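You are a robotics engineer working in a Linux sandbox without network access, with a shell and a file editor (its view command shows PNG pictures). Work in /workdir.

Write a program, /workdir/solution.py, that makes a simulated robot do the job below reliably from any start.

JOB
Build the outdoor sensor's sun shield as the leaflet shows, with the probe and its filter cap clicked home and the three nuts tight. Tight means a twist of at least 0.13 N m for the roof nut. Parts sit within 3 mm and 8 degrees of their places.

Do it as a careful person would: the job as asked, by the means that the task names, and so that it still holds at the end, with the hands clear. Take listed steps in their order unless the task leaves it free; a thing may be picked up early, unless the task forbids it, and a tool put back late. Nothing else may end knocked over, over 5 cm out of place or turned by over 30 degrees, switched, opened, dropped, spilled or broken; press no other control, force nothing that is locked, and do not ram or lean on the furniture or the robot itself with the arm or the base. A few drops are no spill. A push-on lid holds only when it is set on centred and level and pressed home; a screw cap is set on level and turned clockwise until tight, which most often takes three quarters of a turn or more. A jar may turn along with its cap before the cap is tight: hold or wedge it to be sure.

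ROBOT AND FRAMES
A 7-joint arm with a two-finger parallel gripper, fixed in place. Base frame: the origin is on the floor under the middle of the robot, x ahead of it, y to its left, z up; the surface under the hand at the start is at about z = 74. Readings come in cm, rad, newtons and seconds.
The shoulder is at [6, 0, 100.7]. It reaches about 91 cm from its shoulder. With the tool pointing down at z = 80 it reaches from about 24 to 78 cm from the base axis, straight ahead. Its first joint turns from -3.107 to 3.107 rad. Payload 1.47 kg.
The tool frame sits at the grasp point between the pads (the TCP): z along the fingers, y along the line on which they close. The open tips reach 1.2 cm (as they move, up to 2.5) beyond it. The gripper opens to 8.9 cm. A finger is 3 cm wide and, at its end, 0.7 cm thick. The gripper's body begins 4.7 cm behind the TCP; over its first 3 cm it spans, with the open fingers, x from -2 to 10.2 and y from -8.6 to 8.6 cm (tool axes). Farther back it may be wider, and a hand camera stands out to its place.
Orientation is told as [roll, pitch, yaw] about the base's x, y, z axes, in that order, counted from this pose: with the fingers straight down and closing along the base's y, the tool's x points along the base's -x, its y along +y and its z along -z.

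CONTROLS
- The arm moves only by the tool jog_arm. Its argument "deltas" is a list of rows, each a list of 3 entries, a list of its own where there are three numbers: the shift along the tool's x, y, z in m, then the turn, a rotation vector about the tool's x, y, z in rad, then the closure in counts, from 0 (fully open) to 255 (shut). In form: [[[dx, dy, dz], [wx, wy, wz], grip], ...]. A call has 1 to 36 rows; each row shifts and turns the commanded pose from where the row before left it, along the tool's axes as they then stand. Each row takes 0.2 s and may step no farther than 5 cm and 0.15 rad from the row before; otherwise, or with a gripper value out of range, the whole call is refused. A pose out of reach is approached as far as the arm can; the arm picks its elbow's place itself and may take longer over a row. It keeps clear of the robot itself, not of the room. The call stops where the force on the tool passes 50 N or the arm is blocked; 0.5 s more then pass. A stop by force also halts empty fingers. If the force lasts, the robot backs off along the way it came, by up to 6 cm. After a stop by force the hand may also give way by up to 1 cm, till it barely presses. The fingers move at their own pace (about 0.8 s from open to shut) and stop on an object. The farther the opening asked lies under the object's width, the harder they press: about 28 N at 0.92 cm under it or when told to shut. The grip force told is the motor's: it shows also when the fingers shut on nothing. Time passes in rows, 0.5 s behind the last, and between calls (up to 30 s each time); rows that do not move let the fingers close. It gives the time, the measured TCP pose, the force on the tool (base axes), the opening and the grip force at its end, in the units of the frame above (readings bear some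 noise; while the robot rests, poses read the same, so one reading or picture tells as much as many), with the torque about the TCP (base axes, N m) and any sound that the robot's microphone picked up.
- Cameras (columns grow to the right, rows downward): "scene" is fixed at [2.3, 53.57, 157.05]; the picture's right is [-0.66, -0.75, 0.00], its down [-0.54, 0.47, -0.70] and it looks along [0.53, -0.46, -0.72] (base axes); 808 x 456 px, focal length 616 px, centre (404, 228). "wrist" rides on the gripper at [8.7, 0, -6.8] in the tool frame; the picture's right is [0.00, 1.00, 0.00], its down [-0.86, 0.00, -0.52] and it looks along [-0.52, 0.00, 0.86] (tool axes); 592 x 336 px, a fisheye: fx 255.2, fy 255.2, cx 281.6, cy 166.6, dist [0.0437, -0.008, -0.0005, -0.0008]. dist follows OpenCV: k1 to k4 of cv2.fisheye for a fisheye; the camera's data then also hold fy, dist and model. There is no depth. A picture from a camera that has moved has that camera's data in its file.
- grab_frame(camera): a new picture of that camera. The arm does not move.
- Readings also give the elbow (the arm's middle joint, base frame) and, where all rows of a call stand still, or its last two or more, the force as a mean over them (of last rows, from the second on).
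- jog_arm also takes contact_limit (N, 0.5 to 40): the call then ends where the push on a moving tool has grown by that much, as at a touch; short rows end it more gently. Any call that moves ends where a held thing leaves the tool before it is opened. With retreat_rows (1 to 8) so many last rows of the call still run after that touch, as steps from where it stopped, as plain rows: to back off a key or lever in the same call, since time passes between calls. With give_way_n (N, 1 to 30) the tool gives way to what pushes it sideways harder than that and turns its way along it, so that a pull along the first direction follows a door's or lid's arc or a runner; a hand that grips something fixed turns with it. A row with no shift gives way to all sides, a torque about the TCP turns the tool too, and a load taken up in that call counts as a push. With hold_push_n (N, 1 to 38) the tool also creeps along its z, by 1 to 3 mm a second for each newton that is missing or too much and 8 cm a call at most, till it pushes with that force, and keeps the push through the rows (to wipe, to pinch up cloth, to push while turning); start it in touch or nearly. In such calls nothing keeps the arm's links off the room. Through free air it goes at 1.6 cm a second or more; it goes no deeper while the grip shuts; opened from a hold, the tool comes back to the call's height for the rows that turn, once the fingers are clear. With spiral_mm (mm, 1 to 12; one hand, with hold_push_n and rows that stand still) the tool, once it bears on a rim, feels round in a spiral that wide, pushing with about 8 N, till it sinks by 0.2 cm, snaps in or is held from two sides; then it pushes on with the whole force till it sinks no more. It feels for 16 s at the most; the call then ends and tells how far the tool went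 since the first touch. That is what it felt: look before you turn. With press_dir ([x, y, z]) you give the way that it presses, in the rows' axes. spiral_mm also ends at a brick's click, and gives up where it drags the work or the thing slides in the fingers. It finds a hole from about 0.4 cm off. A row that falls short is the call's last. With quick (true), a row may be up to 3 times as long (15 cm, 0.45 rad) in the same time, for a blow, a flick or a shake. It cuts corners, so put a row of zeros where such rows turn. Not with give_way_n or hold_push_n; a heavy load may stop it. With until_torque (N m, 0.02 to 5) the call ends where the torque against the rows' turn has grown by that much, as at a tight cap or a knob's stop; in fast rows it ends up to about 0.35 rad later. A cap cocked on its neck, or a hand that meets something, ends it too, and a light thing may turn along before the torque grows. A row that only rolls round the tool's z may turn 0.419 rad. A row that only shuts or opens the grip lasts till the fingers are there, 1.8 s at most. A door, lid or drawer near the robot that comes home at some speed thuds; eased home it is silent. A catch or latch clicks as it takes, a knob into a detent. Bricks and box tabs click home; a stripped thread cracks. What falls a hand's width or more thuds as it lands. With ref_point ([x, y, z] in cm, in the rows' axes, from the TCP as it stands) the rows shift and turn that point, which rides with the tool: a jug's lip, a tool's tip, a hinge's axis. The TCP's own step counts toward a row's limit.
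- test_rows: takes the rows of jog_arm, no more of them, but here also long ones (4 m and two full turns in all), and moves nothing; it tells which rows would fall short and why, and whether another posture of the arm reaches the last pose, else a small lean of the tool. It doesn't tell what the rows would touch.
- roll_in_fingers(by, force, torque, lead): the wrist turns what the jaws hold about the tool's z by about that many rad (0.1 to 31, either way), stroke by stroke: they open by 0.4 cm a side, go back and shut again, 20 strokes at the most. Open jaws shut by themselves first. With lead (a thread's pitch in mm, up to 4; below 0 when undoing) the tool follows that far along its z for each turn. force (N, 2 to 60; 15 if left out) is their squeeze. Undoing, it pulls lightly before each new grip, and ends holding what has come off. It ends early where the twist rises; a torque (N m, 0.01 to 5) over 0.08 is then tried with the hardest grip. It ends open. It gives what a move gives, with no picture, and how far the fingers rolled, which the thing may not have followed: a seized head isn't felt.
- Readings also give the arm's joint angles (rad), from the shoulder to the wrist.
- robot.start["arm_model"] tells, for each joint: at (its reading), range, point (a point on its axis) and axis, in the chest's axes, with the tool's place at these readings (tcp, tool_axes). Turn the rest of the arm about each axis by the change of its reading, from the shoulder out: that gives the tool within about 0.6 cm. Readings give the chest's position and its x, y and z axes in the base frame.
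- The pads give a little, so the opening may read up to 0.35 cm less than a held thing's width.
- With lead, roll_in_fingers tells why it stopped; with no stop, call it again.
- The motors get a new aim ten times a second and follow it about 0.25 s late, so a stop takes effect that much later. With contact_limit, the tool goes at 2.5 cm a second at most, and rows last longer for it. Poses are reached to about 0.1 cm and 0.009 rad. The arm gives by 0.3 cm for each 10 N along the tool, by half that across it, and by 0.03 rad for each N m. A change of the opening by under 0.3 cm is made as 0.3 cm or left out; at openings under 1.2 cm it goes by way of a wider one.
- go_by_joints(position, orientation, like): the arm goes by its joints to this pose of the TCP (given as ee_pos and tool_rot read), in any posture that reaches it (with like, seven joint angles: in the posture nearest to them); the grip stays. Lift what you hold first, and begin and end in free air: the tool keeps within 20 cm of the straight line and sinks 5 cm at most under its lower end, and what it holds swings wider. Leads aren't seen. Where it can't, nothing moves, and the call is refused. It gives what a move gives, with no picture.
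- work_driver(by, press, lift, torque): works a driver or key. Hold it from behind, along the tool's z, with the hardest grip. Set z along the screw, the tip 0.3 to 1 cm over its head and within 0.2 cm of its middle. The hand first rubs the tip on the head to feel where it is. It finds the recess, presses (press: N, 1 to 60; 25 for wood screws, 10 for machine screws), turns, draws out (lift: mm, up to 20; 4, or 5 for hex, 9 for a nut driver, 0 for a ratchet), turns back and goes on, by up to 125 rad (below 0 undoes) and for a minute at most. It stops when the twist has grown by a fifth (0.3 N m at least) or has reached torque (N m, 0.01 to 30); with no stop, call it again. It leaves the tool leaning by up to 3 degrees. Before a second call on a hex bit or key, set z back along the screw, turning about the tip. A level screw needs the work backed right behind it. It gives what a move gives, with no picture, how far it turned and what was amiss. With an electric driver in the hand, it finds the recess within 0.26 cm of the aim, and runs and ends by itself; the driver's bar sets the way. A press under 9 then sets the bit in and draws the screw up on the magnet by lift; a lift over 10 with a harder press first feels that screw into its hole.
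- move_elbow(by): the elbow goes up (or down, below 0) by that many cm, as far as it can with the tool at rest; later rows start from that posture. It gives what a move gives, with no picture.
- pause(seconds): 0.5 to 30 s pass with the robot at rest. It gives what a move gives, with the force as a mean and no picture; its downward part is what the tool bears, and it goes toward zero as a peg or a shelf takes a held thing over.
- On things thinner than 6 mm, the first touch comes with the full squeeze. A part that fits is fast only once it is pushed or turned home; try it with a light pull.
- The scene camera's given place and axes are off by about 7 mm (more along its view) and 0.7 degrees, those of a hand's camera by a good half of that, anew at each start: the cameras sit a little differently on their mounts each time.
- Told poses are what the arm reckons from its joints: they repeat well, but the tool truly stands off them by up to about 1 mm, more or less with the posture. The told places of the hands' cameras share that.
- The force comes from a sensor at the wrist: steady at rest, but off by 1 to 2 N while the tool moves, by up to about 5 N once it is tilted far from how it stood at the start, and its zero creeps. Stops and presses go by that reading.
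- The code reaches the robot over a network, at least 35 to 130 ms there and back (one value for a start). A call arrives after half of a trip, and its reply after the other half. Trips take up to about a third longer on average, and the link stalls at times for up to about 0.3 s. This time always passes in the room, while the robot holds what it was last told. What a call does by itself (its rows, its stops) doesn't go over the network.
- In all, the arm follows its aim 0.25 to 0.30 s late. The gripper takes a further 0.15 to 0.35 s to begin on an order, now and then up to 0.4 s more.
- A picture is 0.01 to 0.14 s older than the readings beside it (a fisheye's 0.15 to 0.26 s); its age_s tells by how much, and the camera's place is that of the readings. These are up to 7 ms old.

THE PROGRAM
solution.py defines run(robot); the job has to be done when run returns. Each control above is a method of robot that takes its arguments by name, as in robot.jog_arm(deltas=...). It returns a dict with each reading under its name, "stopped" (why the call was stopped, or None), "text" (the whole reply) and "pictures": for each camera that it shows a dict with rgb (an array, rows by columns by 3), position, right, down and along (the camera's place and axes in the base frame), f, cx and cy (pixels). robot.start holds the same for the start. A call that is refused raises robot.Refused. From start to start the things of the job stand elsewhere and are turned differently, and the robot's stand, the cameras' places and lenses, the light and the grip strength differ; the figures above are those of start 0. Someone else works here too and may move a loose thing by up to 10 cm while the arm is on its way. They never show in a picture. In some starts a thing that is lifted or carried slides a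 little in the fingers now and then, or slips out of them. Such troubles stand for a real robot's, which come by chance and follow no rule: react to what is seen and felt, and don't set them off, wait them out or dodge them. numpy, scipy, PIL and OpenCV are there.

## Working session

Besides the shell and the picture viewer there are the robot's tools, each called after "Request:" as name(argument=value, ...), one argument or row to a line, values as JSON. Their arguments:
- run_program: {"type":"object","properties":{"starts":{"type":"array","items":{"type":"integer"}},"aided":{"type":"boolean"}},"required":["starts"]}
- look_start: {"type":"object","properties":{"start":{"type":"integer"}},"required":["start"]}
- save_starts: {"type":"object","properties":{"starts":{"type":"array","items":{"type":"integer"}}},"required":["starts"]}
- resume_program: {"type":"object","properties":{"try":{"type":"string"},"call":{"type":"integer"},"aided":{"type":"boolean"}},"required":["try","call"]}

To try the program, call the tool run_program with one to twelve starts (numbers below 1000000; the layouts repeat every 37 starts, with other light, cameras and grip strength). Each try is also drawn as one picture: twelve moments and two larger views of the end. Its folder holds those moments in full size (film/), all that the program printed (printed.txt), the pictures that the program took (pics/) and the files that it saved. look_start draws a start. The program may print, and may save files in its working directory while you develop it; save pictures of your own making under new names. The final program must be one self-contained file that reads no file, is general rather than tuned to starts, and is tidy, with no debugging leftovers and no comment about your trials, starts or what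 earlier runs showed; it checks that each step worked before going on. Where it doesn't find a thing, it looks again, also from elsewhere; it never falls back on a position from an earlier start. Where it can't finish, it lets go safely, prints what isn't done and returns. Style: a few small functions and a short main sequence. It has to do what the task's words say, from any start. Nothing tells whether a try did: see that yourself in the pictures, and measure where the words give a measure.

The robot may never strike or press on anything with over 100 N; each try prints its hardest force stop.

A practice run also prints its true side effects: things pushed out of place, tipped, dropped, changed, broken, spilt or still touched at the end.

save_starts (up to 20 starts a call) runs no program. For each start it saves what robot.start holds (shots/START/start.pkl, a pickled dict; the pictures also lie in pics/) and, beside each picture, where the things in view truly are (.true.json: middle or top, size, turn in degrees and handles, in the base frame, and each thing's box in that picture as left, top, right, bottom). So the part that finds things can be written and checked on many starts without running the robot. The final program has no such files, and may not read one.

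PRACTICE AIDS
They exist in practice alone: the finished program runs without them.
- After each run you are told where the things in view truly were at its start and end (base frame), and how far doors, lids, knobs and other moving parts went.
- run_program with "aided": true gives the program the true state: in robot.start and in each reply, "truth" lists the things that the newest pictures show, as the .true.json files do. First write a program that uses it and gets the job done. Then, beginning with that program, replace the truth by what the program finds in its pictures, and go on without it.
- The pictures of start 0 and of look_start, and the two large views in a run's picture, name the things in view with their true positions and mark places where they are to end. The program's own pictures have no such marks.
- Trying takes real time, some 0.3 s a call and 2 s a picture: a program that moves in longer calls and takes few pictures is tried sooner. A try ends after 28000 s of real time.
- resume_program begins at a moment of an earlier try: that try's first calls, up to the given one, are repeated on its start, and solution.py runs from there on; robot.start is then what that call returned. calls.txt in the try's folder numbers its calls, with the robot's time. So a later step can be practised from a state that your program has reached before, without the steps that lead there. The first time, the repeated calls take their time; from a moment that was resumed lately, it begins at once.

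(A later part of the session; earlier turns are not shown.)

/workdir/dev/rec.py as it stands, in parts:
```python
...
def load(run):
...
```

```bash
cd /workdir; cat src/g_*.py
```

```text
# ---------------------------------------------------------------- the job

SURVEY = ((0, 40, 0), (16, 38, 0), (8, 32, 110), (-8, 32, -110), (-16, 38, 0))
MOUNT_PLAY = np.array([0.4, 0.4, 0.6, 0.008, 0.008, 0.008])
RELEASE, TORQUE = 0.55, 0.17
SEARCHES = ((0.14, 0), (0.24, 45), (0.33, 0))
ENTERED = {'probe': 0.27, 'cap': 0.55}


class Job:
    def __init__(self, robot):
        self.arm, pictures = Arm(robot), robot.start['pictures']
        views = [View(pictures['scene']), View(pictures['wrist'], self.arm.mount, self.arm.pose, self.arm.opening)]
        board = find_board(views, self.arm.pose[:3, 3])
        if board is None:
            board = find_board([View(robot.grab_frame(camera='scene')['pictures']['scene'])], self.arm.pose[:3, 3])
        if board is None:
            raise GiveUp('the board is not to be seen')
        self.bench = Bench(*board)
        self.pilot, self.origin, self.rounds = Pilot(self.arm, self.bench), None, 0

    @property
    def foot(self):
        return self.bench.built[0]

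    def survey(self):
        """Pictures of the whole board, each time from other places."""
        frame, shift = self.bench.frame, (0, -8, 5)[self.rounds % 3]
        self.rounds += 1
        return [self.pilot.view_of(carry(frame, (shift, y, 0)), far, bearing(frame[:3, 0]) + (turn + 4 * shift) * DEG)
                for y, far, turn in SURVEY]

    def look_at_foot(self, unlike=None):
        point = carry(self.foot.pose, (0, 0, 10))
        return self.pilot.view_of(point, 20, bearing(point), unlike)

    def take_stock(self):
        """Looks over the whole board again, and at the foot from near by."""
        bench, close = self.bench, None
        for _ in range(3):
            views = self.survey()
            find_foot(views, bench.built, 14)
            close = self.look_at_foot(close)
            if find_foot([close], bench.built, 3):
                note('stock', self.foot.middle, bearing(self.foot.pose[:3, 0]) / DEG)
                return bench.take_stock(views, bench.frame[:3, 3], 55)
        raise GiveUp('the foot is not to be seen')

    def get_to_know(self):
        """Finds the foot and the parts, and corrects the camera's mount on them: first on the discs' rims alone."""
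        arm, bench, built = self.arm, self.bench, [Thing('foot', self.bench.frame.copy())]
        for _ in range(3):
            views = self.survey()
            rims = [rim_of(disc) for disc in find_discs(views, bench.frame[:3, 3], 50, bench)]
            fit(views, [([rim], play(1, 0, 0, 0)) for rim in rims], (), (12, 10, 8, 6, 4, 3), MOUNT_PLAY * 1.5)
            if find_foot(views, built, 30):
                break
        else:
            raise GiveUp('the foot is not to be seen')
        bench.built = built
        level = [disc for disc in find_discs(views, bench.frame[:3, 3], 50, bench) + built if disc.axis[2] > 0.995]
        fit(views, [([disc], play(0.5, 0, 0, 3)) for disc in level], built, (4, 3, 2, 1.5, 1.5), MOUNT_PLAY)
        note('mount', arm.mount * [1, 1, 1, 100, 100, 100])
        above = pose((*self.foot.middle[:2], BOARD + ROD_TOP + 4.5))
        around = [arm.look() for turn in (-110, 0, 110)
                  if self.pilot.travel(above @ hand(bearing(self.foot.middle) + turn * DEG))]
        if len(around) > 1 and self.see_foot(around[1]):
            fit(around, [([self.foot], play(0.3, 0.02, 0.1, 2))], (), (3, 2, 1.5, 1.5), MOUNT_PLAY / 4)
        bench.frame, bench.half = find_board(views, bench.frame[:3, 3]) or (bench.frame, bench.half)
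        bench.take_stock(views, bench.frame[:3, 3], 55)
        bench.fixed = find_pegs(views, bench)

    def next_of(self, kind, near, handicap=0):
        """The nearest loose part of this kind; one that lies on its side counts as so much farther."""
        return min((thing for thing in self.bench.loose if thing.kind == kind), default=None,
                   key=lambda thing: apart(thing.middle, near) + handicap * thing.lying)

    def find(self, kind):
        """A loose part of this kind, as close pictures show it."""
        bench, pilot = self.bench, self.pilot
        for _ in range(5):
            part = self.next_of(kind, self.arm.pose[:3, 3], 100)
            if part:
                views = [pilot.view_of(part.middle, 22 if kind in DISCS else 19, bearing(part.middle))]
                if kind not in DISCS:
                    views.append(pilot.view_of(part.middle, 19, heading_of(self.arm.pose), views[0]))
                bench.take_stock(views, part.middle, 11)
                seen = self.next_of(kind, part.middle)
                if seen and apart(seen.middle, part.middle) < 3:
                    self.refit(views, seen)
                    if kind == 'cap' and not part.either_way and abs(seen.axis @ part.axis) > 0.7:
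                        seen.point_along(part.axis)
                    return seen, views
                if seen and apart(seen.middle, part.middle) < 11:
                    continue
            self.take_stock()
        raise GiveUp(f'no {kind} is to be seen')

    def refit(self, views, part):
        """Fits a loose part to the pictures and tells whether the last of them shows it there."""
        spread = play(0.3, 0.05, 2, 5) if part.kind in DISCS else play(0.2, 0.02, 0.1, 5 * part.lying)
        others = [thing for thing in self.bench.things if apart(thing.middle, part.middle) < 14]
        fit(views, [([part], spread)], others, (4, 3, 2, 1.5))
        note('refit', part.kind, part.middle, agreement(views[-1:], part, others), filling(views[-1], part))
        return agreement(views[-1:], part, others) > 0.3 or part.kind not in DISCS and filling(views[-1], part) > 0.25

    def hover(self, kind):
        """Brings the open fingers over a part of this kind; gives the part and the way to take it."""
        arm, (part, views) = self.arm, self.find(kind)
        for _ in range(7):
            if kind == 'cap':
                find_mouth(views[-1], part)
            options = [way._replace(cost=way.cost - 0.5 * arm.is_over(way.tool)) for way in grasps(self.bench, part)]
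            grasp = next(self.pilot.reachable(options), None)
            if grasp is None:
                raise Retry('the fingers cannot get at it')
            note('grasp', grasp.cost, grasp.detours, part.either_way, heading_of(grasp.tool) / DEG)
            if abs(arm.opening - grasp.opening) > 0.3:
                arm.grip(grasp.opening)
            if arm.is_over(grasp.tool):
                return part, grasp
            if not self.pilot.travel(grasp.tool, 3.5):
                self.bench.failed.append(grasp.tool)
                continue
            views = [arm.look()]
            if not self.refit(views, part):
                raise Retry('it is not where it was')
        raise Retry('the hand does not get over it')

    def pick(self, kind):
        """Takes a part of this kind; tells whether it is held in the way in which it can be fitted."""
        arm, bench, (part, grasp) = self.arm, self.bench, self.hover(kind)
        down = arm.slide(raised(grasp.tool, 0.9), 0.5, contact_limit=5) and arm.creep(grasp.tool)
        if down:
            arm.grip(0)
        if not down or abs(arm.opening - grasp.width) > 0.3:
            bench.failed.append(grasp.tool)
            arm.grip(grasp.opening)
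            arm.rise(4)
            raise Retry('the fingers did not close on it' if down else 'the fingers met something')
        bench.loose.remove(part)
        if kind in ('probe', 'sleeve') and not part.lying:
            bench.fixed.append(Thing('holder' if kind == 'probe' else 'peg', part.pose))
        arm.held, self.origin = as_gripped(part, arm.pose), part.middle
        arm.rise(1.5, 0.5)
        arm.rise(2.5)
        self.see_held(arm.look())
        return not grasp.detours and arm.held.axis[2] < 0

    def see_held(self, view):
        """Measures how the part sits in the fingers, and gives it as it now is in the base frame."""
        arm, kind = self.arm, self.arm.held.kind
        steady, slid = (Thing(kind, arm.pose @ arm.held.pose) for _ in range(2))
        if kind in DISCS:
            snug, loose = play(0.2, 0.1, 1, 3), play(0.3, 0.4, 5, 5)
        else:
            from_above = unit(view.eye - slid.middle)[2] > 0.9
            snug, loose = play(0.1, 0.02, 0.1, 0), play(0.4, 0.02, 0.1, 0) if from_above else play(0.04, 0.4, 0.1, 0)
        axes = np.kron(np.eye(2), steady.pose[:3, :3]) * snug
        fit([view], [([steady], axes @ axes.T)], (), (4, 3, 2, 1.5, 1.5))
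        fit([view], [([slid], loose)], (), (12, 9, 6, 4, 2, 1.5, 1.5))
        part = slid if agreement([view], slid, []) > agreement([view], steady, []) + 0.15 else steady
        note('held', part is slid, *[w for p in (steady, slid) for w in (agreement([view], p, []), (inv(arm.pose @ arm.held.pose) @ p.pose)[:3, 3], np.arccos(min(1, p.axis @ (arm.pose @ arm.held.pose)[:3, 2])) / DEG)])
        if kind == 'cap':
            find_mouth(view, part)
        arm.held.pose = inv(arm.pose) @ part.pose
        return part

    def places_for(self, held, opening):
        """(tool pose, the part at rest) for the best few ways to put the held part down and take it again."""
        bench, reachable = self.bench, self.pilot.reachable
        spots = itertools.islice(bench.free_spots(self.origin, held.radius), 6)
        options = [(cost + rank / 8 + bench.crowding(tool, opening), tool, part)
                   for rank, spot in enumerate(spots) for cost, tool, part in settings(held, spot)]
        for direct, count in ((True, 4), (False, 14)):
            ways = ((cost + then.cost, tool, part) for cost, tool, part in reachable(options, 6)
                    for then in itertools.islice(reachable(grasps(bench, part, direct)), 1))
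            for _, tool, part in sorted(itertools.islice(ways, count), key=lambda way: way[0])[:3]:
                yield tool, part

    def put_down(self):
        """Sets the held part on a free spot, so that it is easier to take next."""
        arm, opening = self.arm, self.arm.opening + 1.2
        for tool, part in self.places_for(arm.held, opening):
            if self.pilot.travel(tool, 2):
                note('put', part.middle, part.axis, heading_of(tool) / DEG, np.arcsin(tool[2, 0]) / DEG)
                if arm.slide(raised(tool, 0.4), 0.5, contact_limit=4):
                    arm.rise(-0.45, 0.12, contact_limit=3)
                arm.grip(opening)
                arm.rise(3)
                return self.bench.loose.append(part)
        raise GiveUp(f'there is no place to put the {arm.held.kind} down')

    def see_foot(self, view, blockers=()):
        """Measures where the foot stands, and tells whether the picture shows it there."""
        built, before = self.bench.built, self.foot.pose
        level = pose((*before[:2, 3], BOARD), (0, 0, bearing(before[:3, 0]))) @ inv(before)
        share, motion = fit_stack([view], built, level, blockers)
        note('foot', share, (motion @ before)[:3, 3], (motion @ before - before)[:3, 3], turn_of(motion) / DEG)
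        if share > 0.33:
            move(built, motion)
        return share > 0.33

    def over(self, seat, height):
        """The tool pose at which the held part is this high over its seat."""
        return raised(self.foot.pose @ seat, height) @ inv(self.arm.held.pose)

    def sight(self):
        """Measures the held part and the foot in one picture."""
        view = self.arm.look()
        if not self.see_foot(view, [self.see_held(view)]):
            raise Retry('the foot is not where it was')

    def approach(self, seat, entry):
        """Brings the held part over its seat, from the best side; gives the seat turned to suit."""
        arm, bench, kind = self.arm, self.bench, self.arm.held.kind
        lowest, clear, options = 0 if kind in ENTERED else entry - 0.8, ROD_TOP + 1.2 - seat[2, 3], []
        probe = bench.built[-1] if kind == 'cap' else None
        for turn in HEADINGS if kind in ('sleeve', 'nut') else THIRDS:
            tool = self.over(seat @ spin(turn), lowest)
            hidden = bench.hides(carry(tool, arm.held.middle), carry(tool, (8.7, 0, -6.8)))
            awkward = abs(wrap(heading_of(tool) - bearing(self.foot.middle))) / 5
            options.append((bench.crowding(tool, arm.opening, probe) + awkward + hidden, tool, seat @ spin(turn)))
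        for cost, tool, seat in itertools.islice(self.pilot.reachable(options, clear - lowest + 5), 3):
            if kind in DISCS:
                tool = min((tool @ pose((-3, side, 0)) for side in (-9, 9)), key=lambda aside: apart(aside[:3, 3], 0))
            if self.pilot.travel(tool, clear - lowest):
                break
        else:
            raise Retry('it cannot be brought to its place')
        note('place', cost, heading_of(arm.pose) / DEG)
        self.sight()
        arm.slide(self.over(seat, clear - 0.2), 1.5)
        if kind in ENTERED:
            if bench.crowding(self.over(seat, 0), arm.opening, probe) == np.inf or arm.held.axis[2] > 0:
                raise Retry('it sits askew in the fingers')
            if not arm.slide(self.over(seat, entry + 1.2), contact_limit=5):
                raise Retry('the fingers met the rods')
            self.sight()
        return seat

    def thread_on(self, seat, entry):
        """Brings the held part to its seat and into it, trying ever wider around where it bears on a rim."""
        arm = self.arm
        for spread, turn in SEARCHES:
            seat = self.approach(seat, entry)
            around = spread * toward(heading_of(arm.pose) + (turn + np.array([0, 180, 90, 270])) * DEG)
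            for spot in (np.zeros(3), *around):
                arm.creep(pose(spot) @ self.over(seat, entry + 0.3))
                entered = self.enters(seat, entry)
                note('feel', entered, (arm.pose - self.over(seat, entry))[:3, 3])
                if entered:
                    return
                arm.rise(self.over(seat, entry + 0.8)[2, 3] - arm.pose[2, 3], 0.3, contact_limit=6)
        raise Retry('it does not go on')

    def enters(self, seat, entry):
        """Lowers the held part into its seat, or along the rods as far as the hand has room; tells whether it went."""
        arm, kind, rim = self.arm, self.arm.held.kind, self.over(seat, entry)[2, 3]
        if kind == 'nut':
            arm.rise(-1.0, 0.12, contact_limit=3)
            return self.has_caught()
        if kind in ENTERED:
            if not arm.rise(-1.0, 0.12, contact_limit=7):
                arm.press(10, 0.5)
            return rim - arm.pose[2, 3] > ENTERED[kind]
        tools = (self.over(seat, height) for height in np.arange(0.1, entry - 0.8, 0.1))
        floor = next((tool[2, 3] for tool in tools
                      if min(self.bench.gaps(raised(tool, -0.25), arm.opening + RELEASE)) > 0.02), rim - 0.8)
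        if arm.let_down(rim - 0.7, 0.12):
            arm.let_down(floor, 0.4)
        return rim - arm.pose[2, 3] > min(2.0, rim - floor - 0.3)

    def has_caught(self):
        """Gives the nut the start of a turn and pulls lightly, twice; tells whether the thread holds it."""
        arm = self.arm
        axis = pose((arm.pose @ arm.held.pose)[:3, 3])
        arm.slide(axis @ spin(-0.5) @ inv(axis) @ arm.aim)
        return not any(arm.rise(0.6, 0.06, contact_limit=3) for _ in range(2))

    def push_in(self, seat, entry, force):
        """Pushes the held probe or cap into its seat and tells whether it clicked."""
        arm, clicks = self.arm, self.arm.clicks
        self.thread_on(seat, entry)
        if arm.clicks == clicks:
            arm.press(force, max(arm.pose[2, 3] - self.over(seat, -0.25)[2, 3], 0.3))
        note('pressed', arm.clicks - clicks, (arm.pose - self.over(seat, 0))[:3, 3])
        return arm.clicks > clicks

    def plug_in(self, seat, entry):
        """Clicks the probe home. As it cannot stand by itself, it is held until it clicks or withstands a pull."""
        arm = self.arm
        for _ in range(3):
            clicked = self.push_in(seat, entry, 34)
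            if clicked or not arm.rise(1.5, 0.2, contact_limit=6):
                arm.grip(arm.opening + RELEASE)
                return clicked
        raise Retry('it does not click home')

    def cap_on(self, seat, entry):
        """Clicks the cap home: in the fingers or, if that is not enough, with the shut fingers on its top."""
        arm, clicks, opening = self.arm, self.arm.clicks, self.arm.opening + RELEASE
        self.push_in(seat, entry, 20)
        top = carry(self.foot.pose @ seat, (0, 0, arm.held.height))
        arm.grip(opening)
        for _ in range(2):
            if arm.clicks == clicks:
                tool = pinch(top, heading_of(arm.pose), 60, -0.25, -0.9, 0)
                arm.rise(tool[2, 3] + 0.7 - arm.pose[2, 3], 0.5)
                arm.creep(tool)
                arm.grip(0)
                arm.press(45, 1.3)
                note('ledge', arm.clicks - clicks, (arm.pose - tool)[:3, 3], arm.opening)
                arm.grip(opening)
        return arm.clicks > clicks

    def set_on(self, seat, entry):
        """Lets a part go on the rods, where it only rests; it may also have slipped down on them by itself."""
        arm = self.arm
        try:
            self.thread_on(seat, entry)
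        except Retry:
            if arm.held or apart(arm.pose[:3, 3], self.foot.middle) > 6:
                raise
        arm.grip(arm.opening + RELEASE)
        return False

    def screw_on(self, seat, entry):
        """Starts the nut on its rod, runs it down and tells whether the twist rose to the torque."""
        arm = self.arm
        self.thread_on(seat, entry)
        top = carry(arm.pose @ arm.held.pose, (0, 0, arm.held.height))
        arm.grip(arm.opening + RELEASE)
        arm.slide(pinch(top, heading_of(arm.pose), 0, 0, 0.75, 2.0), 0.1)
        for _ in range(6):
            arm.read(arm.robot.roll_in_fingers(by=14, force=15, torque=TORQUE, lead=0.8))
            if 'torque asked for' in str(arm.reply['stopped']):
                return True
        return False

    def is_seated(self):
        """Backs off and tells whether a picture, if need be a second one, shows the last part in its place."""
        *below, part = built = self.bench.built
        self.arm.rise(6, 1.0, contact_limit=8)
        view = None
        for _ in range(2):
            view = self.look_at_foot(view) if view else self.arm.look()
            if self.see_foot(view) or find_foot([view], built, 3):
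                seen = Thing(part.kind, part.pose)
                fit([view], [([seen], play(0.03, 0.5, 1, 1))], below)
                note('placed', seen.kind, agreement([view], seen, below), (inv(part.pose) @ seen.pose)[:3, 3])
                if agreement([view], seen, below) > 0.3 and norm(seen.middle - part.middle) < 0.4:
                    return True
        return False

    def fit_part(self, kind, seat, entry):
        """Fits the held part. It counts as fitted if it was felt to go home or is seen in its place."""
        way = {'probe': self.plug_in, 'cap': self.cap_on, 'nut': self.screw_on}.get(kind, self.set_on)
        home = way(seat, entry)
        self.bench.built.append(Thing(kind, self.foot.pose @ seat))
        if not self.is_seated() and not home:
            self.bench.built.pop()
            raise Retry('it is not in its place')
        if kind in ('cap', 'nut') and not home:
            raise GiveUp(f'the {kind} does not go home')

    def build(self, kind, seat, entry):
        unsure = False
        for _ in range(9):
            try:
                if self.arm.held:
                    self.put_down()
                if unsure:
                    self.take_stock()
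                unsure = False
                if self.pick(kind):
                    return self.fit_part(kind, seat, entry)
            except Retry as trouble:
                print(f'{kind}: {trouble}; looking again')
                unsure = True
        raise GiveUp(f'the {kind} could not be fitted')

    def withdraw(self):
        """Puts down what is still in the fingers and takes the hand clear of everything."""
        with contextlib.suppress(Retry, GiveUp, self.arm.robot.Refused):
            if self.arm.held:
                self.put_down()
            self.arm.rise(max(BOARD + ROD_TOP + 10 - self.arm.pose[2, 3], 0), contact_limit=8)


def leaflet():
    """The leaflet's steps: each part, its seat on the foot, and how far over the seat it starts to enter."""
    def on_rods(kind, height):
        return [(kind, pose((x, y, height)), ROD_TOP - height) for x, y, _ in ROD_CIRCLE * toward(THIRDS)]

    steps = [('probe', pose((0, 0, 2.0)), 1.0), ('cap', pose((0, 0, 7.0)), 1.2)]
    for kind, height in zip(['ring'] * 6 + ['shut louvre'], 1.8 + 1.6 * np.arange(7)):
        steps.append((kind, pose((0, 0, height)), ROD_TOP - height))
    return steps + on_rods('sleeve', 13.0) + [('roof', pose((0, 0, 14.0)), 1.0)] + on_rods('nut', 15.2)


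def run(robot):
    steps, job = leaflet(), None
    try:
        job = Job(robot)
        job.get_to_know()
        while steps:
            job.build(*steps[0])
            steps.pop(0)
        print('The sun shield is built.')
    except (GiveUp, robot.Refused) as trouble:
        print(f'Stopped, as {trouble}. Not fitted:', ', '.join(kind for kind, _, _ in steps))
    if job:
        job.withdraw()


def note(*words):
    pass
```

```bash
cd /workdir; cat dev/L.sh dev/short.sh dev/rp.py dev/h.py dev/rec.py; ls runs/021_start17 | head -50; nproc; free -g
```

```text
#!/bin/bash
# L.sh run from-call to-call : compact log
awk -v a=$2 -v b=${3:-99999} '/^#/{n=substr($1,2)+0} n>=a&&n<=b' runs/$1/log.txt | sed -E 's/([0-9]\.[0-9]{2})[0-9]+/\1/g; s/ +/ /g; s/ t[0-9]+ [0-9]{6} / /; s/go_by_joints REFUSED it found no way there; nothing moved/REFUSED/; s/stopped in row/STOP/; s/: the force on the tool changed.*//; s/<build.*[a-z>] \[/ [/; s/, /,/g' | grep -v '^ *File\|~~\|\^\^\| pic '
#!/bin/bash
# short.sh run from-step [to-step]
sed -n "/== step $2 /,/== step ${3:-99} /p" runs/$1/log.txt | awk '/^#/{n=$1; if($0~/REFUSED/) print n" REFUSED"; else if($0~/heard|stopped/ && $0!~/thread_on/) print substr($0,1,150); else if ($0~/ pic (sight|is_seated)/) printf "%s ",n; next} {print substr($0,1,170)}' | grep -v '> refit\|> grasp' | sed -E 's/ +/ /g; s/\[ /[/g; s/ \]/]/g; s/stopped in row/STOP/; s/: the force on.*//' | awk '/> feel/{gsub(/> feel|False|True/,""); printf "f%s",$0; f=1; next} {if(f)print ""; f=0; print}'
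"""rp.until(run, call, code): replays a run with the code that made it up to a call; caches and gives (job, step). Pickled classes resolve to the CURRENT sol."""
import sys,pickle,importlib.util,os,subprocess,glob
sys.path.insert(0,'/workdir/dev')
from rec import load
def snap(run,calls):
    spec=importlib.util.spec_from_file_location('sol','/workdir/old/sol%s.py'%run[:3]); sol=importlib.util.module_from_spec(spec); sys.modules['sol']=sol; spec.loader.exec_module(sol)
    class Stop(BaseException): pass
    R=load(run); sts=sorted(glob.glob('/workdir/runs/%s/state*'%run)); calls=sorted(calls)
    class Replay:
        class Refused(Exception): pass
        def __init__(s): s.start=R[0][2]; s.n=0
        def __getattr__(s,name):
            def call(**k):
                if s.n in calls: save(s.n)
                if s.n>=calls[-1]: raise Stop
                s.n+=1; nm,_,o=R[s.n]; assert nm==name,(s.n,nm,name)
                if isinstance(o,str): raise s.Refused(o)
                return o
            return call
    def save(n):
        job.arm.robot=None; pickle.dump((job,k),open('/workdir/data/%s_%d.pkl'%(run,n),'wb')); job.arm.robot=r
    r=Replay(); sol.print=lambda *a:None
    job,k,r.n,_=[s for s in (pickle.load(open(f,'rb')) for f in sts) if s[2]<=calls[0]][-1]; job.arm.robot=r; first=k
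    try:
        for k,st in list(enumerate(sol.leaflet()))[first:]:
            if k>first: job.arm.rise(0)
            job.build(*st)
    except Stop: pass
    except Exception as e: print(run,r.n,repr(e)); save(r.n)
def at(run,*calls):
    """job states just before the call after each of these calls"""
    need=[c for c in calls if not os.path.exists('/workdir/data/%s_%d.pkl'%(run,c))]
    if need: subprocess.run([sys.executable,__file__,run,*map(str,need)])
    out=[pickle.load(open('/workdir/data/%s_%d.pkl'%(run,c),'rb'))[0] for c in calls]
    return out if len(out)>1 else out[0]
if __name__=='__main__': snap(sys.argv[1],list(map(int,sys.argv[2:])))
import sys,glob,pickle,types,os,time
sys.path[:0]=['/workdir/dev','/workdir']
def build():
    src=''.join(open(f).read() for f in sorted(glob.glob('/workdir/src/[a-z]_*.py'))); t='/workdir/dev/sol%d.tmp'%os.getpid(); open(t,'w').write(src); os.replace(t,'/workdir/dev/sol.py')
build()
from sol import *
from mont import mont
np.set_printoptions(suppress=True,linewidth=170,precision=3)
def old(f,mount):
    d=pickle.load(open('/workdir/runs/'+f+'.pkl','rb')); T=np.eye(4)
    if 'R' in d: T[:3,:3]=d['R']; T[:3,3]=d['p']
    else: T[:3,:3]=np.column_stack([d['right'],d['down'],d['along']]); T=View(d).told@inv(CAM)
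    v=View(d,mount,T,d.get('width',8.89)); v.truth=d.get('truth'); return v
CAM=pose((8.7,0,-6.8)); CAM[:3,:3]=np.array([[0,1,0],[-.8555,0,-.5179],[-.5179,0,.8555]]).T
def draw(v,things,at=None,half=60,scale=4,blockers=(),reach=1.5):
    im=np.uint8(v.rgb[:,:,::-1]); 
    if at is None: o=np.zeros(2,int)
    else:
        o=np.round(v.project(np.array(at,float))).astype(int)-half; im=cv2.copyMakeBorder(im,*[600]*4,0)[o[1]+600:o[1]+600+2*half,o[0]+600:o[0]+600+2*half]
    im=cv2.resize(im,None,fx=scale,fy=scale,interpolation=cv2.INTER_CUBIC)
    for t in things:
        P,uv,n,_=v.outline(t,[*things,*blockers]); e,c=v.find_edges(uv,n,reach)
        for p,ee,cc in zip((uv-o+.5)*scale-.5,e,c):
            cv2.circle(im,(int(round(p[0])),int(round(p[1]))),1 if scale>2 else 0,(0,0,255) if cc<.3 else (0,255,0) if abs(ee)<.5 else (0,200,255),-1)
    return im
def show(t): return '%s %s yaw %.1f axis %s'%(t.kind,t.pose[:3,3],bearing(t.pose[:3,0])/DEG,t.axis)
def dims(V,things,blockers,reach=2):
    """per-circle (radius,height) refinement over several things of one kind"""
    R={}
    for d in things:
      for v in V:
        for j,pc in enumerate(d.pieces):
            P,uv,n,pull=v.outline(d,blockers,[pc]); e,c=v.find_edges(uv,n,reach); L=carry(inv(d.pose),P)-pc.at; r=np.hypot(L[:,0],L[:,1]); out=unit(L*[1,1,0])@d.pose[:3,:3].T
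            C=[*zip(pc.radii,pc.heights),(pc.bore,pc.heights[-1]),(pc.bore,pc.heights[0])]
            for k in range(len(P)):
                key=[(rr,hh) for rr,hh in C if abs(r[k]-rr)<1e-3 and abs(L[k,2]-hh)<1e-4] or [(round(r[k],2),-1)]
                R.setdefault((j>0,)+key[0],[]).append((pull[k]@out[k],pull[k]@d.axis,e[k],c[k]))
    for k,x in sorted(R.items()):
        x=np.array(x); w=x[:,3].copy()
        for it in range(6):
            s=np.linalg.solve((x[:,:2].T*w)@x[:,:2]+np.eye(2),(x[:,:2].T*w)@x[:,2]); w=x[:,3]/(1+((x[:,2]-x[:,:2]@s)/.5)**2)
        print('  ',d.kind,np.array(k[1:]),'->',k[1:]+s,'n',len(x),'clear %.2f'%x[:,3].mean(),'mad %.2f'%np.median(np.abs(x[:,2]-x[:,:2]@s)))
from rec import load
def views_of(run,mount=None):
    """wrist views of a recorded run, with .n (call number) and .truth"""
    R=load(run); mount=np.zeros(6) if mount is None else mount; V=[]; last=None; truth=[]
    for n,(name,k,o) in enumerate(R):
        if isinstance(o,str): continue
        if 'ee_pos' in o: last=o
        for t in o.get('truth',[]):
            if not any(u['name']==t['name'] and norm(np.subtract(u['centre'],t['centre']))<.3 for u in truth): truth.append(t)
        if name in('start','grab_frame') and 'wrist' in o['pictures']:
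            T=pose(last['ee_pos'],Rotation.from_euler('xyz',last['tool_rot']).as_rotvec())@hand(np.pi)
            v=View(o['pictures']['wrist'],mount,T,last['width']); v.n=n; V.append(v)
    return V,View(R[0][2]['pictures']['scene']),truth
NAMES={'shield foot':'foot','louvre ring':'ring','shut louvre':'shut louvre','shield roof':'roof','sensor probe':'probe','filter cap':'cap','roof sleeve':'sleeve','roof nut':'nut'}
def versus(things,truth):
    out=[]
    for t in things:
        c=[u for u in truth if NAMES.get(u['name'])==t.kind]
        m=carry(t.pose,(0,0,max(p.heights[-1] for p in t.pieces)/2))
        u=min(c,key=lambda u:norm(m-u['centre'])) if c else None
        if u is None or norm(m-u['centre'])>1.5: out.append('%s?%s'%(t.kind,m.round(1))); continue
        s='%s%s'%(t.kind[:2],(10*(m-u['centre'])).round().astype(int))
        if t.kind in DISCS: s+='%+.0f'%(wrap(bearing(t.pose[:3,0])-(u['yaw']+90)*DEG,120*DEG)/DEG)
        tilt=np.arccos(np.clip(t.axis[2],-1,1))/DEG
        if tilt>3 or u['tilt']: s+=' T%.0f/%.0f'%(tilt,u['tilt'])
        out.append(s)
    return ' '.join(out)
class Replay:
    """feeds recorded replies back in order"""
    class Refused(Exception): pass
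    def __init__(s,run,at=0): s.R=load(run); s.start=s.R[0][2]; s.n=at
    def __getattr__(s,name):
        def call(**k):
            s.n+=1; nm,_,o=s.R[s.n]; assert nm==name,(s.n,nm,name)
            if isinstance(o,str): raise s.Refused(o)
            return o
        return call
def state(run,k):
    return pickle.load(open(glob.glob('/workdir/runs/%s/state%02d_*'%(run,k))[0],'rb'))
def at_call(run,n,mount):
    """the wrist view of call n and the truth that came with it"""
    R=load(run); last=[o for _,_,o in R[:n+1] if not isinstance(o,str) and 'ee_pos' in o][-1]; o=R[n][2]
    T=pose(last['ee_pos'],Rotation.from_euler('xyz',last['tool_rot']).as_rotvec())@hand(np.pi)
    return View(o['pictures']['wrist'],mount,T,last['width']),o.get('truth',[])
def pics(run,what,step=None):
    """call numbers of the pictures taken by a function, within a step"""
    out=[]; k=-1
    for l in open('/workdir/runs/%s/log.txt'%run):
        if l.startswith('== step'): k=int(l.split()[2])
        w=l.split()
        if len(w)>2 and w[1]=='pic' and w[2].startswith(what) and step in(None,k): out.append(int(w[0][1:]))
    return out
def flat(v,c,a,lu=1.8,lw=1.3):
    """picture laid on the plane through a part's axis, with mm ticks"""
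    c=np.array(c,float); s=unit(np.cross(a,v.eye-c)); u=np.arange(-lu,lu,.01); w=np.arange(-lw,lw,.01)
    g=c+u[None,:,None]*a+w[:,None,None]*s
    im=np.uint8(np.clip(cv2.remap(v.rgb,np.float32(v.project(g)),None,cv2.INTER_CUBIC)/255,0,1)**.7*255)[:,:,::-1].copy()
    for k in range(0,len(u),10): cv2.line(im,(k,0),(k,14 if (k-round(lu*100))%50==0 else 6),(0,255,255))
    for k in range(0,len(w),10): cv2.line(im,(0,k),(14 if (k-round(lw*100))%50==0 else 6,k),(0,255,255))
    return im
def sightings(name,runs,far=24):
    out=[]
    for run in runs:
        m=state(run,0)[0].arm.mount; R=load(run); last=None
        for n,(a,b,o) in enumerate(R):
            if isinstance(o,str): continue
            if 'ee_pos' in o: last=o
            if a=='grab_frame' and 'wrist' in o['pictures']:
                T=pose(last['ee_pos'],Rotation.from_euler('xyz',last['tool_rot']).as_rotvec())@hand(np.pi); v=View(o['pictures']['wrist'],m,T,last['width']); v.n=n; v.run=run
                out+=[(v,t) for t in o.get('truth',[]) if t['name']==name and norm(v.eye-t['centre'])<far]
    return out
"""recording proxy used while developing"""
import pickle,time,traceback,numpy as np
class Rec:
    def __init__(s,r):
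        s.r=r; s.start=r.start; s.Refused=r.Refused; s.f=open('rec00.pkl','wb'); s.part=0; s.lg=open('log.txt','w'); s.n=0; s.t=0; s.truth=None; s.end=time.time()+1e6; s.dump('start',{},r.start)
    def dump(s,name,k,o):
        if s.f.tell()>30e6: s.part+=1; s.f=open('rec%02d.pkl'%s.part,'wb')
        pickle.dump((name,k,o),s.f); s.f.flush()
    def log(s,*a): print(*a,file=s.lg,flush=True)
    def __getattr__(s,name):
        def call(**k):
            s.n+=1
            if time.time()>s.end: raise TimeoutError('wall clock guard')
            try: o=getattr(s.r,name)(**k)
            except s.r.Refused as e:
                s.dump(name,k,str(e)); s.log('#%d'%s.n,name,'REFUSED',str(e)[:200],k); raise
            s.dump(name,k,dict(o)); s.truth=o.get('truth',s.truth)
            who='<'.join(f.name for f in traceback.extract_stack()[-2:-7:-1] if f.name not in('<genexpr>','slide','rise','swing','look'))
            if name=='grab_frame': s.log('#%d'%s.n,'pic',who); return o
            std={'stopped','text','time','ee_pos','tool_rot','ft_force','moment','width','grip_force','joint angles','elbow',"joints allow a turn about the tool's z of",'chest position','chest axes','truth','pictures','mean force'}
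            s.log('#%d'%s.n,name[:3],who,'t%.0f'%o['time'],time.strftime('%H%M%S'),o['ee_pos'],'F',o['ft_force'],'w',o['width'],(o['stopped'] or '')[:70],{k[:14]:str(v)[:90] for k,v in o.items() if k not in std and not k.startswith('stop')} or '')
            return o
        return call
def load(run):
    import glob
    out=[]
    for p in sorted(glob.glob('/workdir/runs/%s/rec*.pkl'%run)):
        f=open(p,'rb')
        while True:
            try: out.append(pickle.load(f))
            except (EOFError,pickle.UnpicklingError): break
    return out
calls.txt
film
film.png
log.txt
pics
printed.txt
rec00.pkl
rec01.pkl
solution.py
state00_c16_t63.5.pkl
state01_c64_t138.3.pkl
state02_c132_t247.7.pkl
state03_c160_t298.3.pkl
state04_c191_t347.1.pkl
state05_c223_t399.4.pkl
state06_c253_t447.7.pkl
state07_c283_t493.3.pkl
state08_c313_t543.0.pkl
state09_c367_t626.3.pkl
state10_c401_t689.5.pkl
state11_c434_t749.0.pkl
state12_c482_t839.8.pkl
state13_c513_t886.5.pkl
2
               total        used        free      shared  buff/cache   available
Mem:               3           0           3           0           0           3
Swap:              0           0           0
```

```bash
cd /workdir; for s in 27 29 17 16 33 13 15 14 20 22 26 35; do echo "--- $s"; grep -n -E '!!|REFUSED|Error|GiveUp|thud|crack' runs/021_start$s/log.txt | cut -c1-150 | awk '{print}' | head -14; done
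```

```text
--- 27
48:#39 go_by_joints REFUSED it found no way there; nothing moved {'position': [60.058052513469285, -14.939016123292266, 111.71863946847627], 'orientat
112:#84 go_by_joints REFUSED it found no way there; nothing moved {'position': [59.711864393069014, -15.011349325994562, 99.46512817015284], 'orientat
295:   !! ring: the fingers met something; looking again
483:#349 go_by_joints REFUSED it found no way there; nothing moved {'position': [64.11141367723518, 5.0519725260456, 91.50649549083772], 'orientation'
885:#646 go_by_joints REFUSED it found no way there; nothing moved {'position': [56.614840086181324, 2.9700271377082643, 100.99916076363763], 'orienta
--- 29
115:#84 go_by_joints REFUSED it found no way there; nothing moved {'position': [59.82594056060336, -5.099333179467586, 103.43051730532143], 'orientati
558:   !! sleeve: it slipped out of the fingers; looking again
600:#444 go_by_joints REFUSED it found no way there; nothing moved {'position': [65.90271895057457, -5.292875352217556, 98.10834219864854], 'orientati
697:#515 go_by_joints REFUSED it found no way there; nothing moved {'position': [57.95432700951614, -7.955592856899232, 99.1309735633905], 'orientatio
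862:   !! nut: the fingers cannot get at it; looking again
902:#669 go_by_joints REFUSED it found no way there; nothing moved {'position': [57.107804489118, -32.96940054796906, 85.73997729767831], 'orientation
937:   !! nut: it slipped out of the fingers; looking again
960:   !! nut: the fingers cannot get at it; looking again
984:   !! nut: the fingers cannot get at it; looking again
1023:#771 go_by_joints REFUSED it found no way there; nothing moved {'position': [58.28559750128306, -23.105335703653147, 89.74440765236197], 'orienta
1094:    if time.time()>s.end: raise TimeoutError('wall clock guard')
1096:TimeoutError: wall clock guard
--- 17
46:#37 go_by_joints REFUSED it found no way there; nothing moved {'position': [55.09017763411698, -14.946114689658096, 102.691323298383], 'orientation
144:#107 go_by_joints REFUSED it found no way there; nothing moved {'position': [54.62091412629507, -14.986623336841857, 99.34991975280802], 'orientat
728:   !! nut: the fingers cannot get at it; looking again
742:    raise GiveUp('the arm finds no place to look from')
743:sol.GiveUp: the arm finds no place to look from
--- 16
111:   !! cap: the fingers met something; looking again
181:#136 go_by_joints REFUSED it found no way there; nothing moved {'position': [37.90802270380298, -46.25490172298454, 103.31892010739139], 'orientat
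744:#554 go_by_joints REFUSED it found no way there; nothing moved {'position': [34.46211663020004, -46.73904401586835, 98.99141608180271], 'orientati
864:#642 go_by_joints REFUSED it found no way there; nothing moved {'position': [17.79292050378353, -63.34625567923662, 89.74361856764212], 'orientati
918:   !! nut: the fingers cannot get at it; looking again
1001:   !! nut: the fingers cannot get at it; looking again
1025:    if time.time()>s.end: raise TimeoutError('wall clock guard')
1027:TimeoutError: wall clock guard
--- 33
48:#39 go_by_joints REFUSED it found no way there; nothing moved {'position': [60.07328784270381, -14.933306039371548, 111.5587245551755], 'orientatio
56:   !! probe: it sits askew in the fingers; looking again
101:#81 go_by_joints REFUSED it found no way there; nothing moved {'position': [59.50061093165943, -14.950276594760481, 105.90821474178973], 'orientat
204:#153 go_by_joints REFUSED it found no way there; nothing moved {'position': [59.78752089176918, -14.98278164890191, 96.29874172819896], 'orientati
273:   !! ring: it is not where it was; looking again
759:#568 go_by_joints REFUSED it found no way there; nothing moved {'position': [61.07843834201977, -12.562357206422888, 98.04551957768801], 'orientat
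808:#604 go_by_joints REFUSED it found no way there; nothing moved {'position': [60.883329363992544, -18.11212870180395, 98.02325197953829], 'orientat
816:   !! sleeve: the foot is not where it was; looking again
958:   !! nut: the fingers cannot get at it; looking again
983:   !! nut: the fingers cannot get at it; looking again
1007:   !! nut: the fingers cannot get at it; looking again
1031:   !! nut: the fingers cannot get at it; looking again
1055:   !! nut: the fingers cannot get at it; looking again
1079:   !! nut: the fingers cannot get at it; looking again
--- 13
146:#106 go_by_joints REFUSED it found no way there; nothing moved {'position': [54.90220846136632, -9.880753115402808, 103.30198761122759], 'orientat
469:   !! shut louvre: it is not where it was; looking again
809:#594 go_by_joints REFUSED it found no way there; nothing moved {'position': [54.114413938268704, -29.44378833416852, 82.71603871349386], 'orientat
961:   !! nut: the fingers cannot get at it; looking again
1025:    if time.time()>s.end: raise TimeoutError('wall clock guard')
1027:TimeoutError: wall clock guard
--- 15
54:   !! probe: it sits askew in the fingers; looking again
55:#42 jog follow<travel t95 052858 [55.1, -10.02, 102.47] F [0.7, 0.8, -0.4] w 0.0 stopped in row 4: the held thing left the tool; the commanded pose
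56:   !! probe: it slipped out of the fingers; looking again
94:   !! probe: the fingers did not close on it; looking again
298:#229 go_by_joints REFUSED it found no way there; nothing moved {'position': [54.708973388423566, -10.058624993027145, 99.33627357483066], 'orienta
900:   !! nut: the fingers cannot get at it; looking again
941:#703 go_by_joints REFUSED it found no way there; nothing moved {'position': [60.48816128689034, -10.429046070399473, 101.81403380690668], 'orienta
982:   !! nut: the fingers cannot get at it; looking again
1004:   !! nut: the fingers cannot get at it; looking again
1091:    if time.time()>s.end: raise TimeoutError('wall clock guard')
1093:TimeoutError: wall clock guard
--- 14
189:#135 go_by_joints REFUSED it found no way there; nothing moved {'position': [54.80878350587684, 9.980399859253087, 99.40506196873656], 'orientatio
--- 20
188:#136 go_by_joints REFUSED it found no way there; nothing moved {'position': [54.87141202404703, -4.911286977354565, 99.40826207484379], 'orientati
657:#474 go_by_joints REFUSED it found no way there; nothing moved {'position': [52.96701228607053, -8.265252832769297, 99.01588385985087], 'orientati
733:   !! nut: the fingers cannot get at it; looking again
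835:#608 go_by_joints REFUSED it found no way there; nothing moved {'position': [51.584026203370705, -28.709647688293764, 83.00064164647637], 'orienta
911:   !! nut: the fingers cannot get at it; looking again
934:   !! nut: the fingers cannot get at it; looking again
958:   !! nut: the fingers cannot get at it; looking again
980:   !! nut: the fingers cannot get at it; looking again
1003:   !! nut: the fingers cannot get at it; looking again
1027:   !! nut: the fingers cannot get at it; looking again
1075:    if time.time()>s.end: raise TimeoutError('wall clock guard')
1077:TimeoutError: wall clock guard
--- 22
665:#488 go_by_joints REFUSED it found no way there; nothing moved {'position': [57.812486110874964, -8.416112047154321, 98.96469793349438], 'orientat
814:#596 go_by_joints REFUSED it found no way there; nothing moved {'position': [56.781839323380446, -29.747609009924272, 85.99856016390665], 'orienta
839:   !! nut: the fingers met something; looking again
884:#653 go_by_joints REFUSED it found no way there; nothing moved {'position': [57.93229299370977, 12.846669103751587, 94.92985416647065], 'orientati
901:   !! nut: the fingers cannot get at it; looking again
986:    if time.time()>s.end: raise TimeoutError('wall clock guard')
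988:TimeoutError: wall clock guard
--- 26
149:#110 go_by_joints REFUSED it found no way there; nothing moved {'position': [54.91938091325815, -9.987617698142982, 99.45992405776099], 'orientati
635:#461 go_by_joints REFUSED it found no way there; nothing moved {'position': [52.90532877814084, -12.244950447965614, 99.05820393113223], 'orientat
713:   !! nut: the fingers cannot get at it; looking again
924:   !! nut: the foot is not where it was; looking again
990:    if time.time()>s.end: raise TimeoutError('wall clock guard')
992:TimeoutError: wall clock guard
--- 35
154:#114 go_by_joints REFUSED it found no way there; nothing moved {'position': [54.87500271975314, -10.01136635021583, 103.33517877228611], 'orientat
813:   !! nut: the fingers cannot get at it; looking again
843:   !! nut: the fingers met something; looking again
```

```bash
cd /workdir; grep -n '> foot\|== step\|stock' runs/021_start33/log.txt | cut -c1-130 | sed -n 1,200p | awk 'NR>20' | sed -E 's/ +/ /g' | tail -42; dev/L.sh 021_start33 590 625
```

```text
1018:#770 pic view_of<survey<take_stock<build
1019:#771 go_ travel<view_of<look_at_foot<take_stock t1411 071036 [59.87, -13.55, 96.59] F [0.3, -0.6, -0.4] w 2.04 
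1020:#772 pic view_of<look_at_foot<take_stock<build
1021: > stock [ 61.21 -13.94 76.27] 13.98
1033:#782 go_ travel<view_of<survey<take_stock t1437 071225 [64.88, -18.08, 105.53] F [0.2, -0.4, 0.5] w 2.04 
1034:#783 pic view_of<survey<take_stock<build
1035:#784 go_ travel<view_of<survey<take_stock t1439 071235 [64.21, -1.75, 103.61] F [-0.2, -0.9, -0.3] w 2.04 
1036:#785 pic view_of<survey<take_stock<build
1037:#786 go_ travel<view_of<survey<take_stock t1444 071252 [60.6, -4.3, 98.0] F [0.2, -0.2, -0.1] w 2.04 
1038:#787 pic view_of<survey<take_stock<build
1039:#788 go_ travel<view_of<survey<take_stock t1449 071312 [57.79, -24.78, 98.04] F [-0.3, -0.7, 0.2] w 2.04 
1040:#789 pic view_of<survey<take_stock<build
1041:#790 go_ travel<view_of<survey<take_stock t1453 071328 [55.72, -28.33, 103.68] F [0.8, -1.1, 0.4] w 2.04 
1042:#791 pic view_of<survey<take_stock<build
1043:#792 go_ travel<view_of<look_at_foot<take_stock t1467 071428 [59.74, -13.69, 96.61] F [0.2, -0.6, 0.0] w 2.04 
1044:#793 pic view_of<look_at_foot<take_stock<build
1045: > stock [ 61.17 -13.94 76.26] 13.98
1057:#803 go_ travel<view_of<survey<take_stock t1494 071622 [68.17, -16.79, 105.62] F [0.2, -0.8, -0.3] w 2.04 
1058:#804 pic view_of<survey<take_stock<build
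1059:#805 go_ travel<view_of<survey<take_stock t1496 071629 [68.22, -0.8, 103.61] F [0.4, -0.3, -0.2] w 2.04 
1060:#806 pic view_of<survey<take_stock<build
1061:#807 go_ travel<view_of<survey<take_stock t1499 071644 [71.16, -4.88, 97.99] F [0.2, -0.7, 0.3] w 2.04 
1062:#808 pic view_of<survey<take_stock<build
1063:#809 go_ travel<view_of<survey<take_stock t1505 071707 [72.98, -17.77, 97.58] F [0.7, -1.4, 0.5] w 2.04 
1064:#810 pic view_of<survey<take_stock<build
1065:#811 go_ travel<view_of<survey<take_stock t1509 071724 [68.17, -32.82, 103.57] F [0.1, -0.5, 0.1] w 2.04 
1066:#812 pic view_of<survey<take_stock<build
1067:#813 go_ travel<view_of<look_at_foot<take_stock t1527 071847 [59.77, -13.69, 96.65] F [0.7, -0.6, -0.5] w 2.04 
1068:#814 pic view_of<look_at_foot<take_stock<build
1069: > stock [ 61.22 -13.81 76.3 ] 13.96
1081:#824 go_ travel<view_of<survey<take_stock t1553 072034 [62.95, -15.05, 105.53] F [0.2, -1.0, 0.0] w 2.04 
1082:#825 pic view_of<survey<take_stock<build
1083:#826 go_ travel<view_of<survey<take_stock t1556 072045 [62.87, 0.93, 103.56] F [0.5, -1.3, 0.5] w 2.04 
1084:#827 pic view_of<survey<take_stock<build
1085:#828 go_ travel<view_of<survey<take_stock t1560 072102 [66.99, -4.35, 98.03] F [-0.1, -0.7, -0.4] w 2.04 
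1086:#829 pic view_of<survey<take_stock<build
1087:#830 go_ travel<view_of<survey<take_stock t1565 072123 [66.97, -25.71, 98.06] F [0.2, -0.7, 0.0] w 2.04 
1088:#831 pic view_of<survey<take_stock<build
1089:#832 go_ travel<view_of<survey<take_stock t1569 072140 [62.88, -31.04, 103.62] F [0.5, -0.9, 0.4] w 2.04 
1090:#833 pic view_of<survey<take_stock<build
1096: self.take_stock()
1098: File "/workdir/dev/sol.py", line 1050, in take_stock
#590 jog follow<travel<view_of [52.97,-11.01,85.75] F [0.0,-0.3,0.1] w 1.68 
 > refit sleeve [ 51.03 -10.6 74.9 ] 0.81 0.97
 > grasp 1.33 0 True 180.0
#592 jog follow<grip [52.97,-11.01,85.79] F [0.0,-0.3,0.1] w 2.76 
#593 go_ travel<hover<pick<build [50.2,-10.56,80.69] F [0.3,-0.4,0.1] w 2.76 
 > refit sleeve [ 51.03 -10.65 74.9 ] 0.81 0.97
 > grasp 0.83 0 True 180.0
#595 jog follow<pick<build [50.26,-10.64,78.1] F [0.0,-0.1,0.3] w 2.76 
#596 jog follow<creep<pick [50.23,-10.64,77.72] F [0.0,-0.4,0.1] w 2.76 
#597 jog follow<creep<pick [50.2,-10.73,77.36] F [-0.2,-0.4,0.4] w 2.76 
#598 jog follow<creep<pick [50.23,-10.67,77.15] F [-0.1,-0.5,0.0] w 2.76 
#599 jog follow<grip [50.24,-10.65,77.15] F [0.1,-0.4,0.2] w 1.16 
#600 jog follow<pick [50.21,-10.66,78.7] F [0.2,0.0,0.0] w 1.16 
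#601 jog follow<pick [50.23,-10.63,81.2] F [-0.4,-0.2,0.2] w 1.16 
 > held False 0.53 [ 0.06 0.04 -0. ] 0.0 0.54 [ 0. 0.03 -0.06] 0.0
#603 jog follow<travel [50.21,-10.58,102.19] F [-0.3,-0.2,0.2] w 1.16 
#604 REFUSED {'position': [60.88,-18.11,98.02],'orientation': [0.00,0.00,2.91],'like': [-0.32,0.35,0.00,1.53,-0.00,1.24,-0.08]}
#605 jog follow<travel<approach [63.38,-16.74,98.64] F [0.2,-0.1,0.0] w 1.16 
#606 jog follow<travel<approach [60.86,-18.15,98.02] F [-0.3,0.0,0.2] w 1.16 
#607 jog follow<travel<approach [60.87,-18.16,94.98] F [-0.1,-0.5,0.4] w 1.16 
 > place 1.86 -13.1
 > held False 0.47 [-0.1 -0.09 0. ] 0.0 0.51 [-0. -0.04 0.09] 0.0
 > foot 0.25 [ 61.56 -15. 74.99] [-0.13 0.09 0.11] [-0. 0.02 0.29]
 !! sleeve: the foot is not where it was; looking again
#609 jog follow<travel [60.84,-18.17,100.99] F [-0.3,-0.3,-0.5] w 1.16 
#610 go_ travel<put_down [57.92,3.79,95.09] F [-0.2,-0.7,0.3] w 1.16 
#611 jog follow<travel<put_down [57.93,3.75,80.13] F [0.0,-0.1,0.0] w 1.16 
 > put [58. 2.97 75.9 ] [ 0. -0. 1.] 90.0 0.18
#612 jog follow<put_down<build [57.94,3.75,78.56] F [-0.4,-0.5,0.0] w 1.16 
#613 jog follow<put_down [57.94,3.79,78.06] F [0.2,-0.2,0.3] w 1.16 
#614 jog follow<grip [57.94,3.79,78.07] F [0.3,-0.1,0.1] w 2.37 
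#615 jog follow<put_down [57.96,3.73,81.14] F [0.0,-0.1,0.2] w 2.37 
#616 go_ travel<view_of<survey<take_stock [62.9,-15.1,105.61] F [0.1,-0.7,1.1] w 2.37 
#618 go_ travel<view_of<survey<take_stock [62.89,0.98,103.66] F [-0.1,-0.8,0.7] w 2.37 
#620 go_ travel<view_of<survey<take_stock [67.08,-4.41,98.06] F [0.6,0.1,0.5] w 2.37 
#622 go_ travel<view_of<survey<take_stock [67.0,-25.67,98.06] F [0.0,-0.1,-0.1] w 2.37 
#624 go_ travel<view_of<survey<take_stock [62.86,-31.04,103.59] F [0.6,-0.5,0.7] w 2.37 
```

```bash
cd /workdir; cat > dev/t42.py <<'E'
import sys; sys.path.insert(0,'dev')
from rec import load
import numpy as np
for run in sys.argv[1:]:
    R=load(run); last=None; print(run)
    for n,(a,k,o) in enumerate(R):
        if isinstance(o,str): continue
        for t in o.get('truth',[]):
            if t['name']=='shield foot':
                cur=np.r_[t['centre'],t['yaw'],t['tilt']]
                if last is None or np.abs(cur-last).max()>0.09: print('  ',n,cur)
                last=cur
E
python3 dev/t42.py 021_start33 021_start26 021_start15 021_start22 021_start29| head -70
```

```text
021_start33
   0 [ 62.  -15.   82.9 -90.    0. ]
   554 [ 61.8 -15.   82.9 -88.    0. ]
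   589 [ 61.3 -13.9  82.9 -75.    0. ]
021_start26
   0 [ 57.  -10.   82.9 -90.    0. ]
   598 [ 56.9 -10.   82.9 -90.    0. ]
   600 [ 56.9  -9.9  82.9 -89.    0. ]
   634 [ 57.  -10.4  82.9 -84.    0. ]
021_start15
   0 [ 57.  -10.   82.9 -90.    0. ]
   270 [ 57.  -10.   82.9 -89.    0. ]
   331 [ 57.  -10.   82.9 -90.    0. ]
   714 [ 57.  -10.1  82.9 -89.    0. ]
   715 [ 57.  -10.2  82.9 -91.    0. ]
   798 [ 57.  -10.2  82.9 -90.    0. ]
021_start22
   0 [ 62.   -5.   82.9 -90.    0. ]
   73 [ 62.1  -5.2  82.9 -92.    0. ]
   637 [ 62.2  -5.1  83.  -91.    1. ]
   638 [ 62.2  -5.2  82.9 -91.    0. ]
   710 [ 62.1  -5.2  82.9 -91.    0. ]
   711 [ 62.2  -5.2  82.9 -91.    0. ]
   715 [ 62.1  -5.2  82.9 -91.    0. ]
021_start29
   0 [ 62.   -5.   82.9 -90.    0. ]
```

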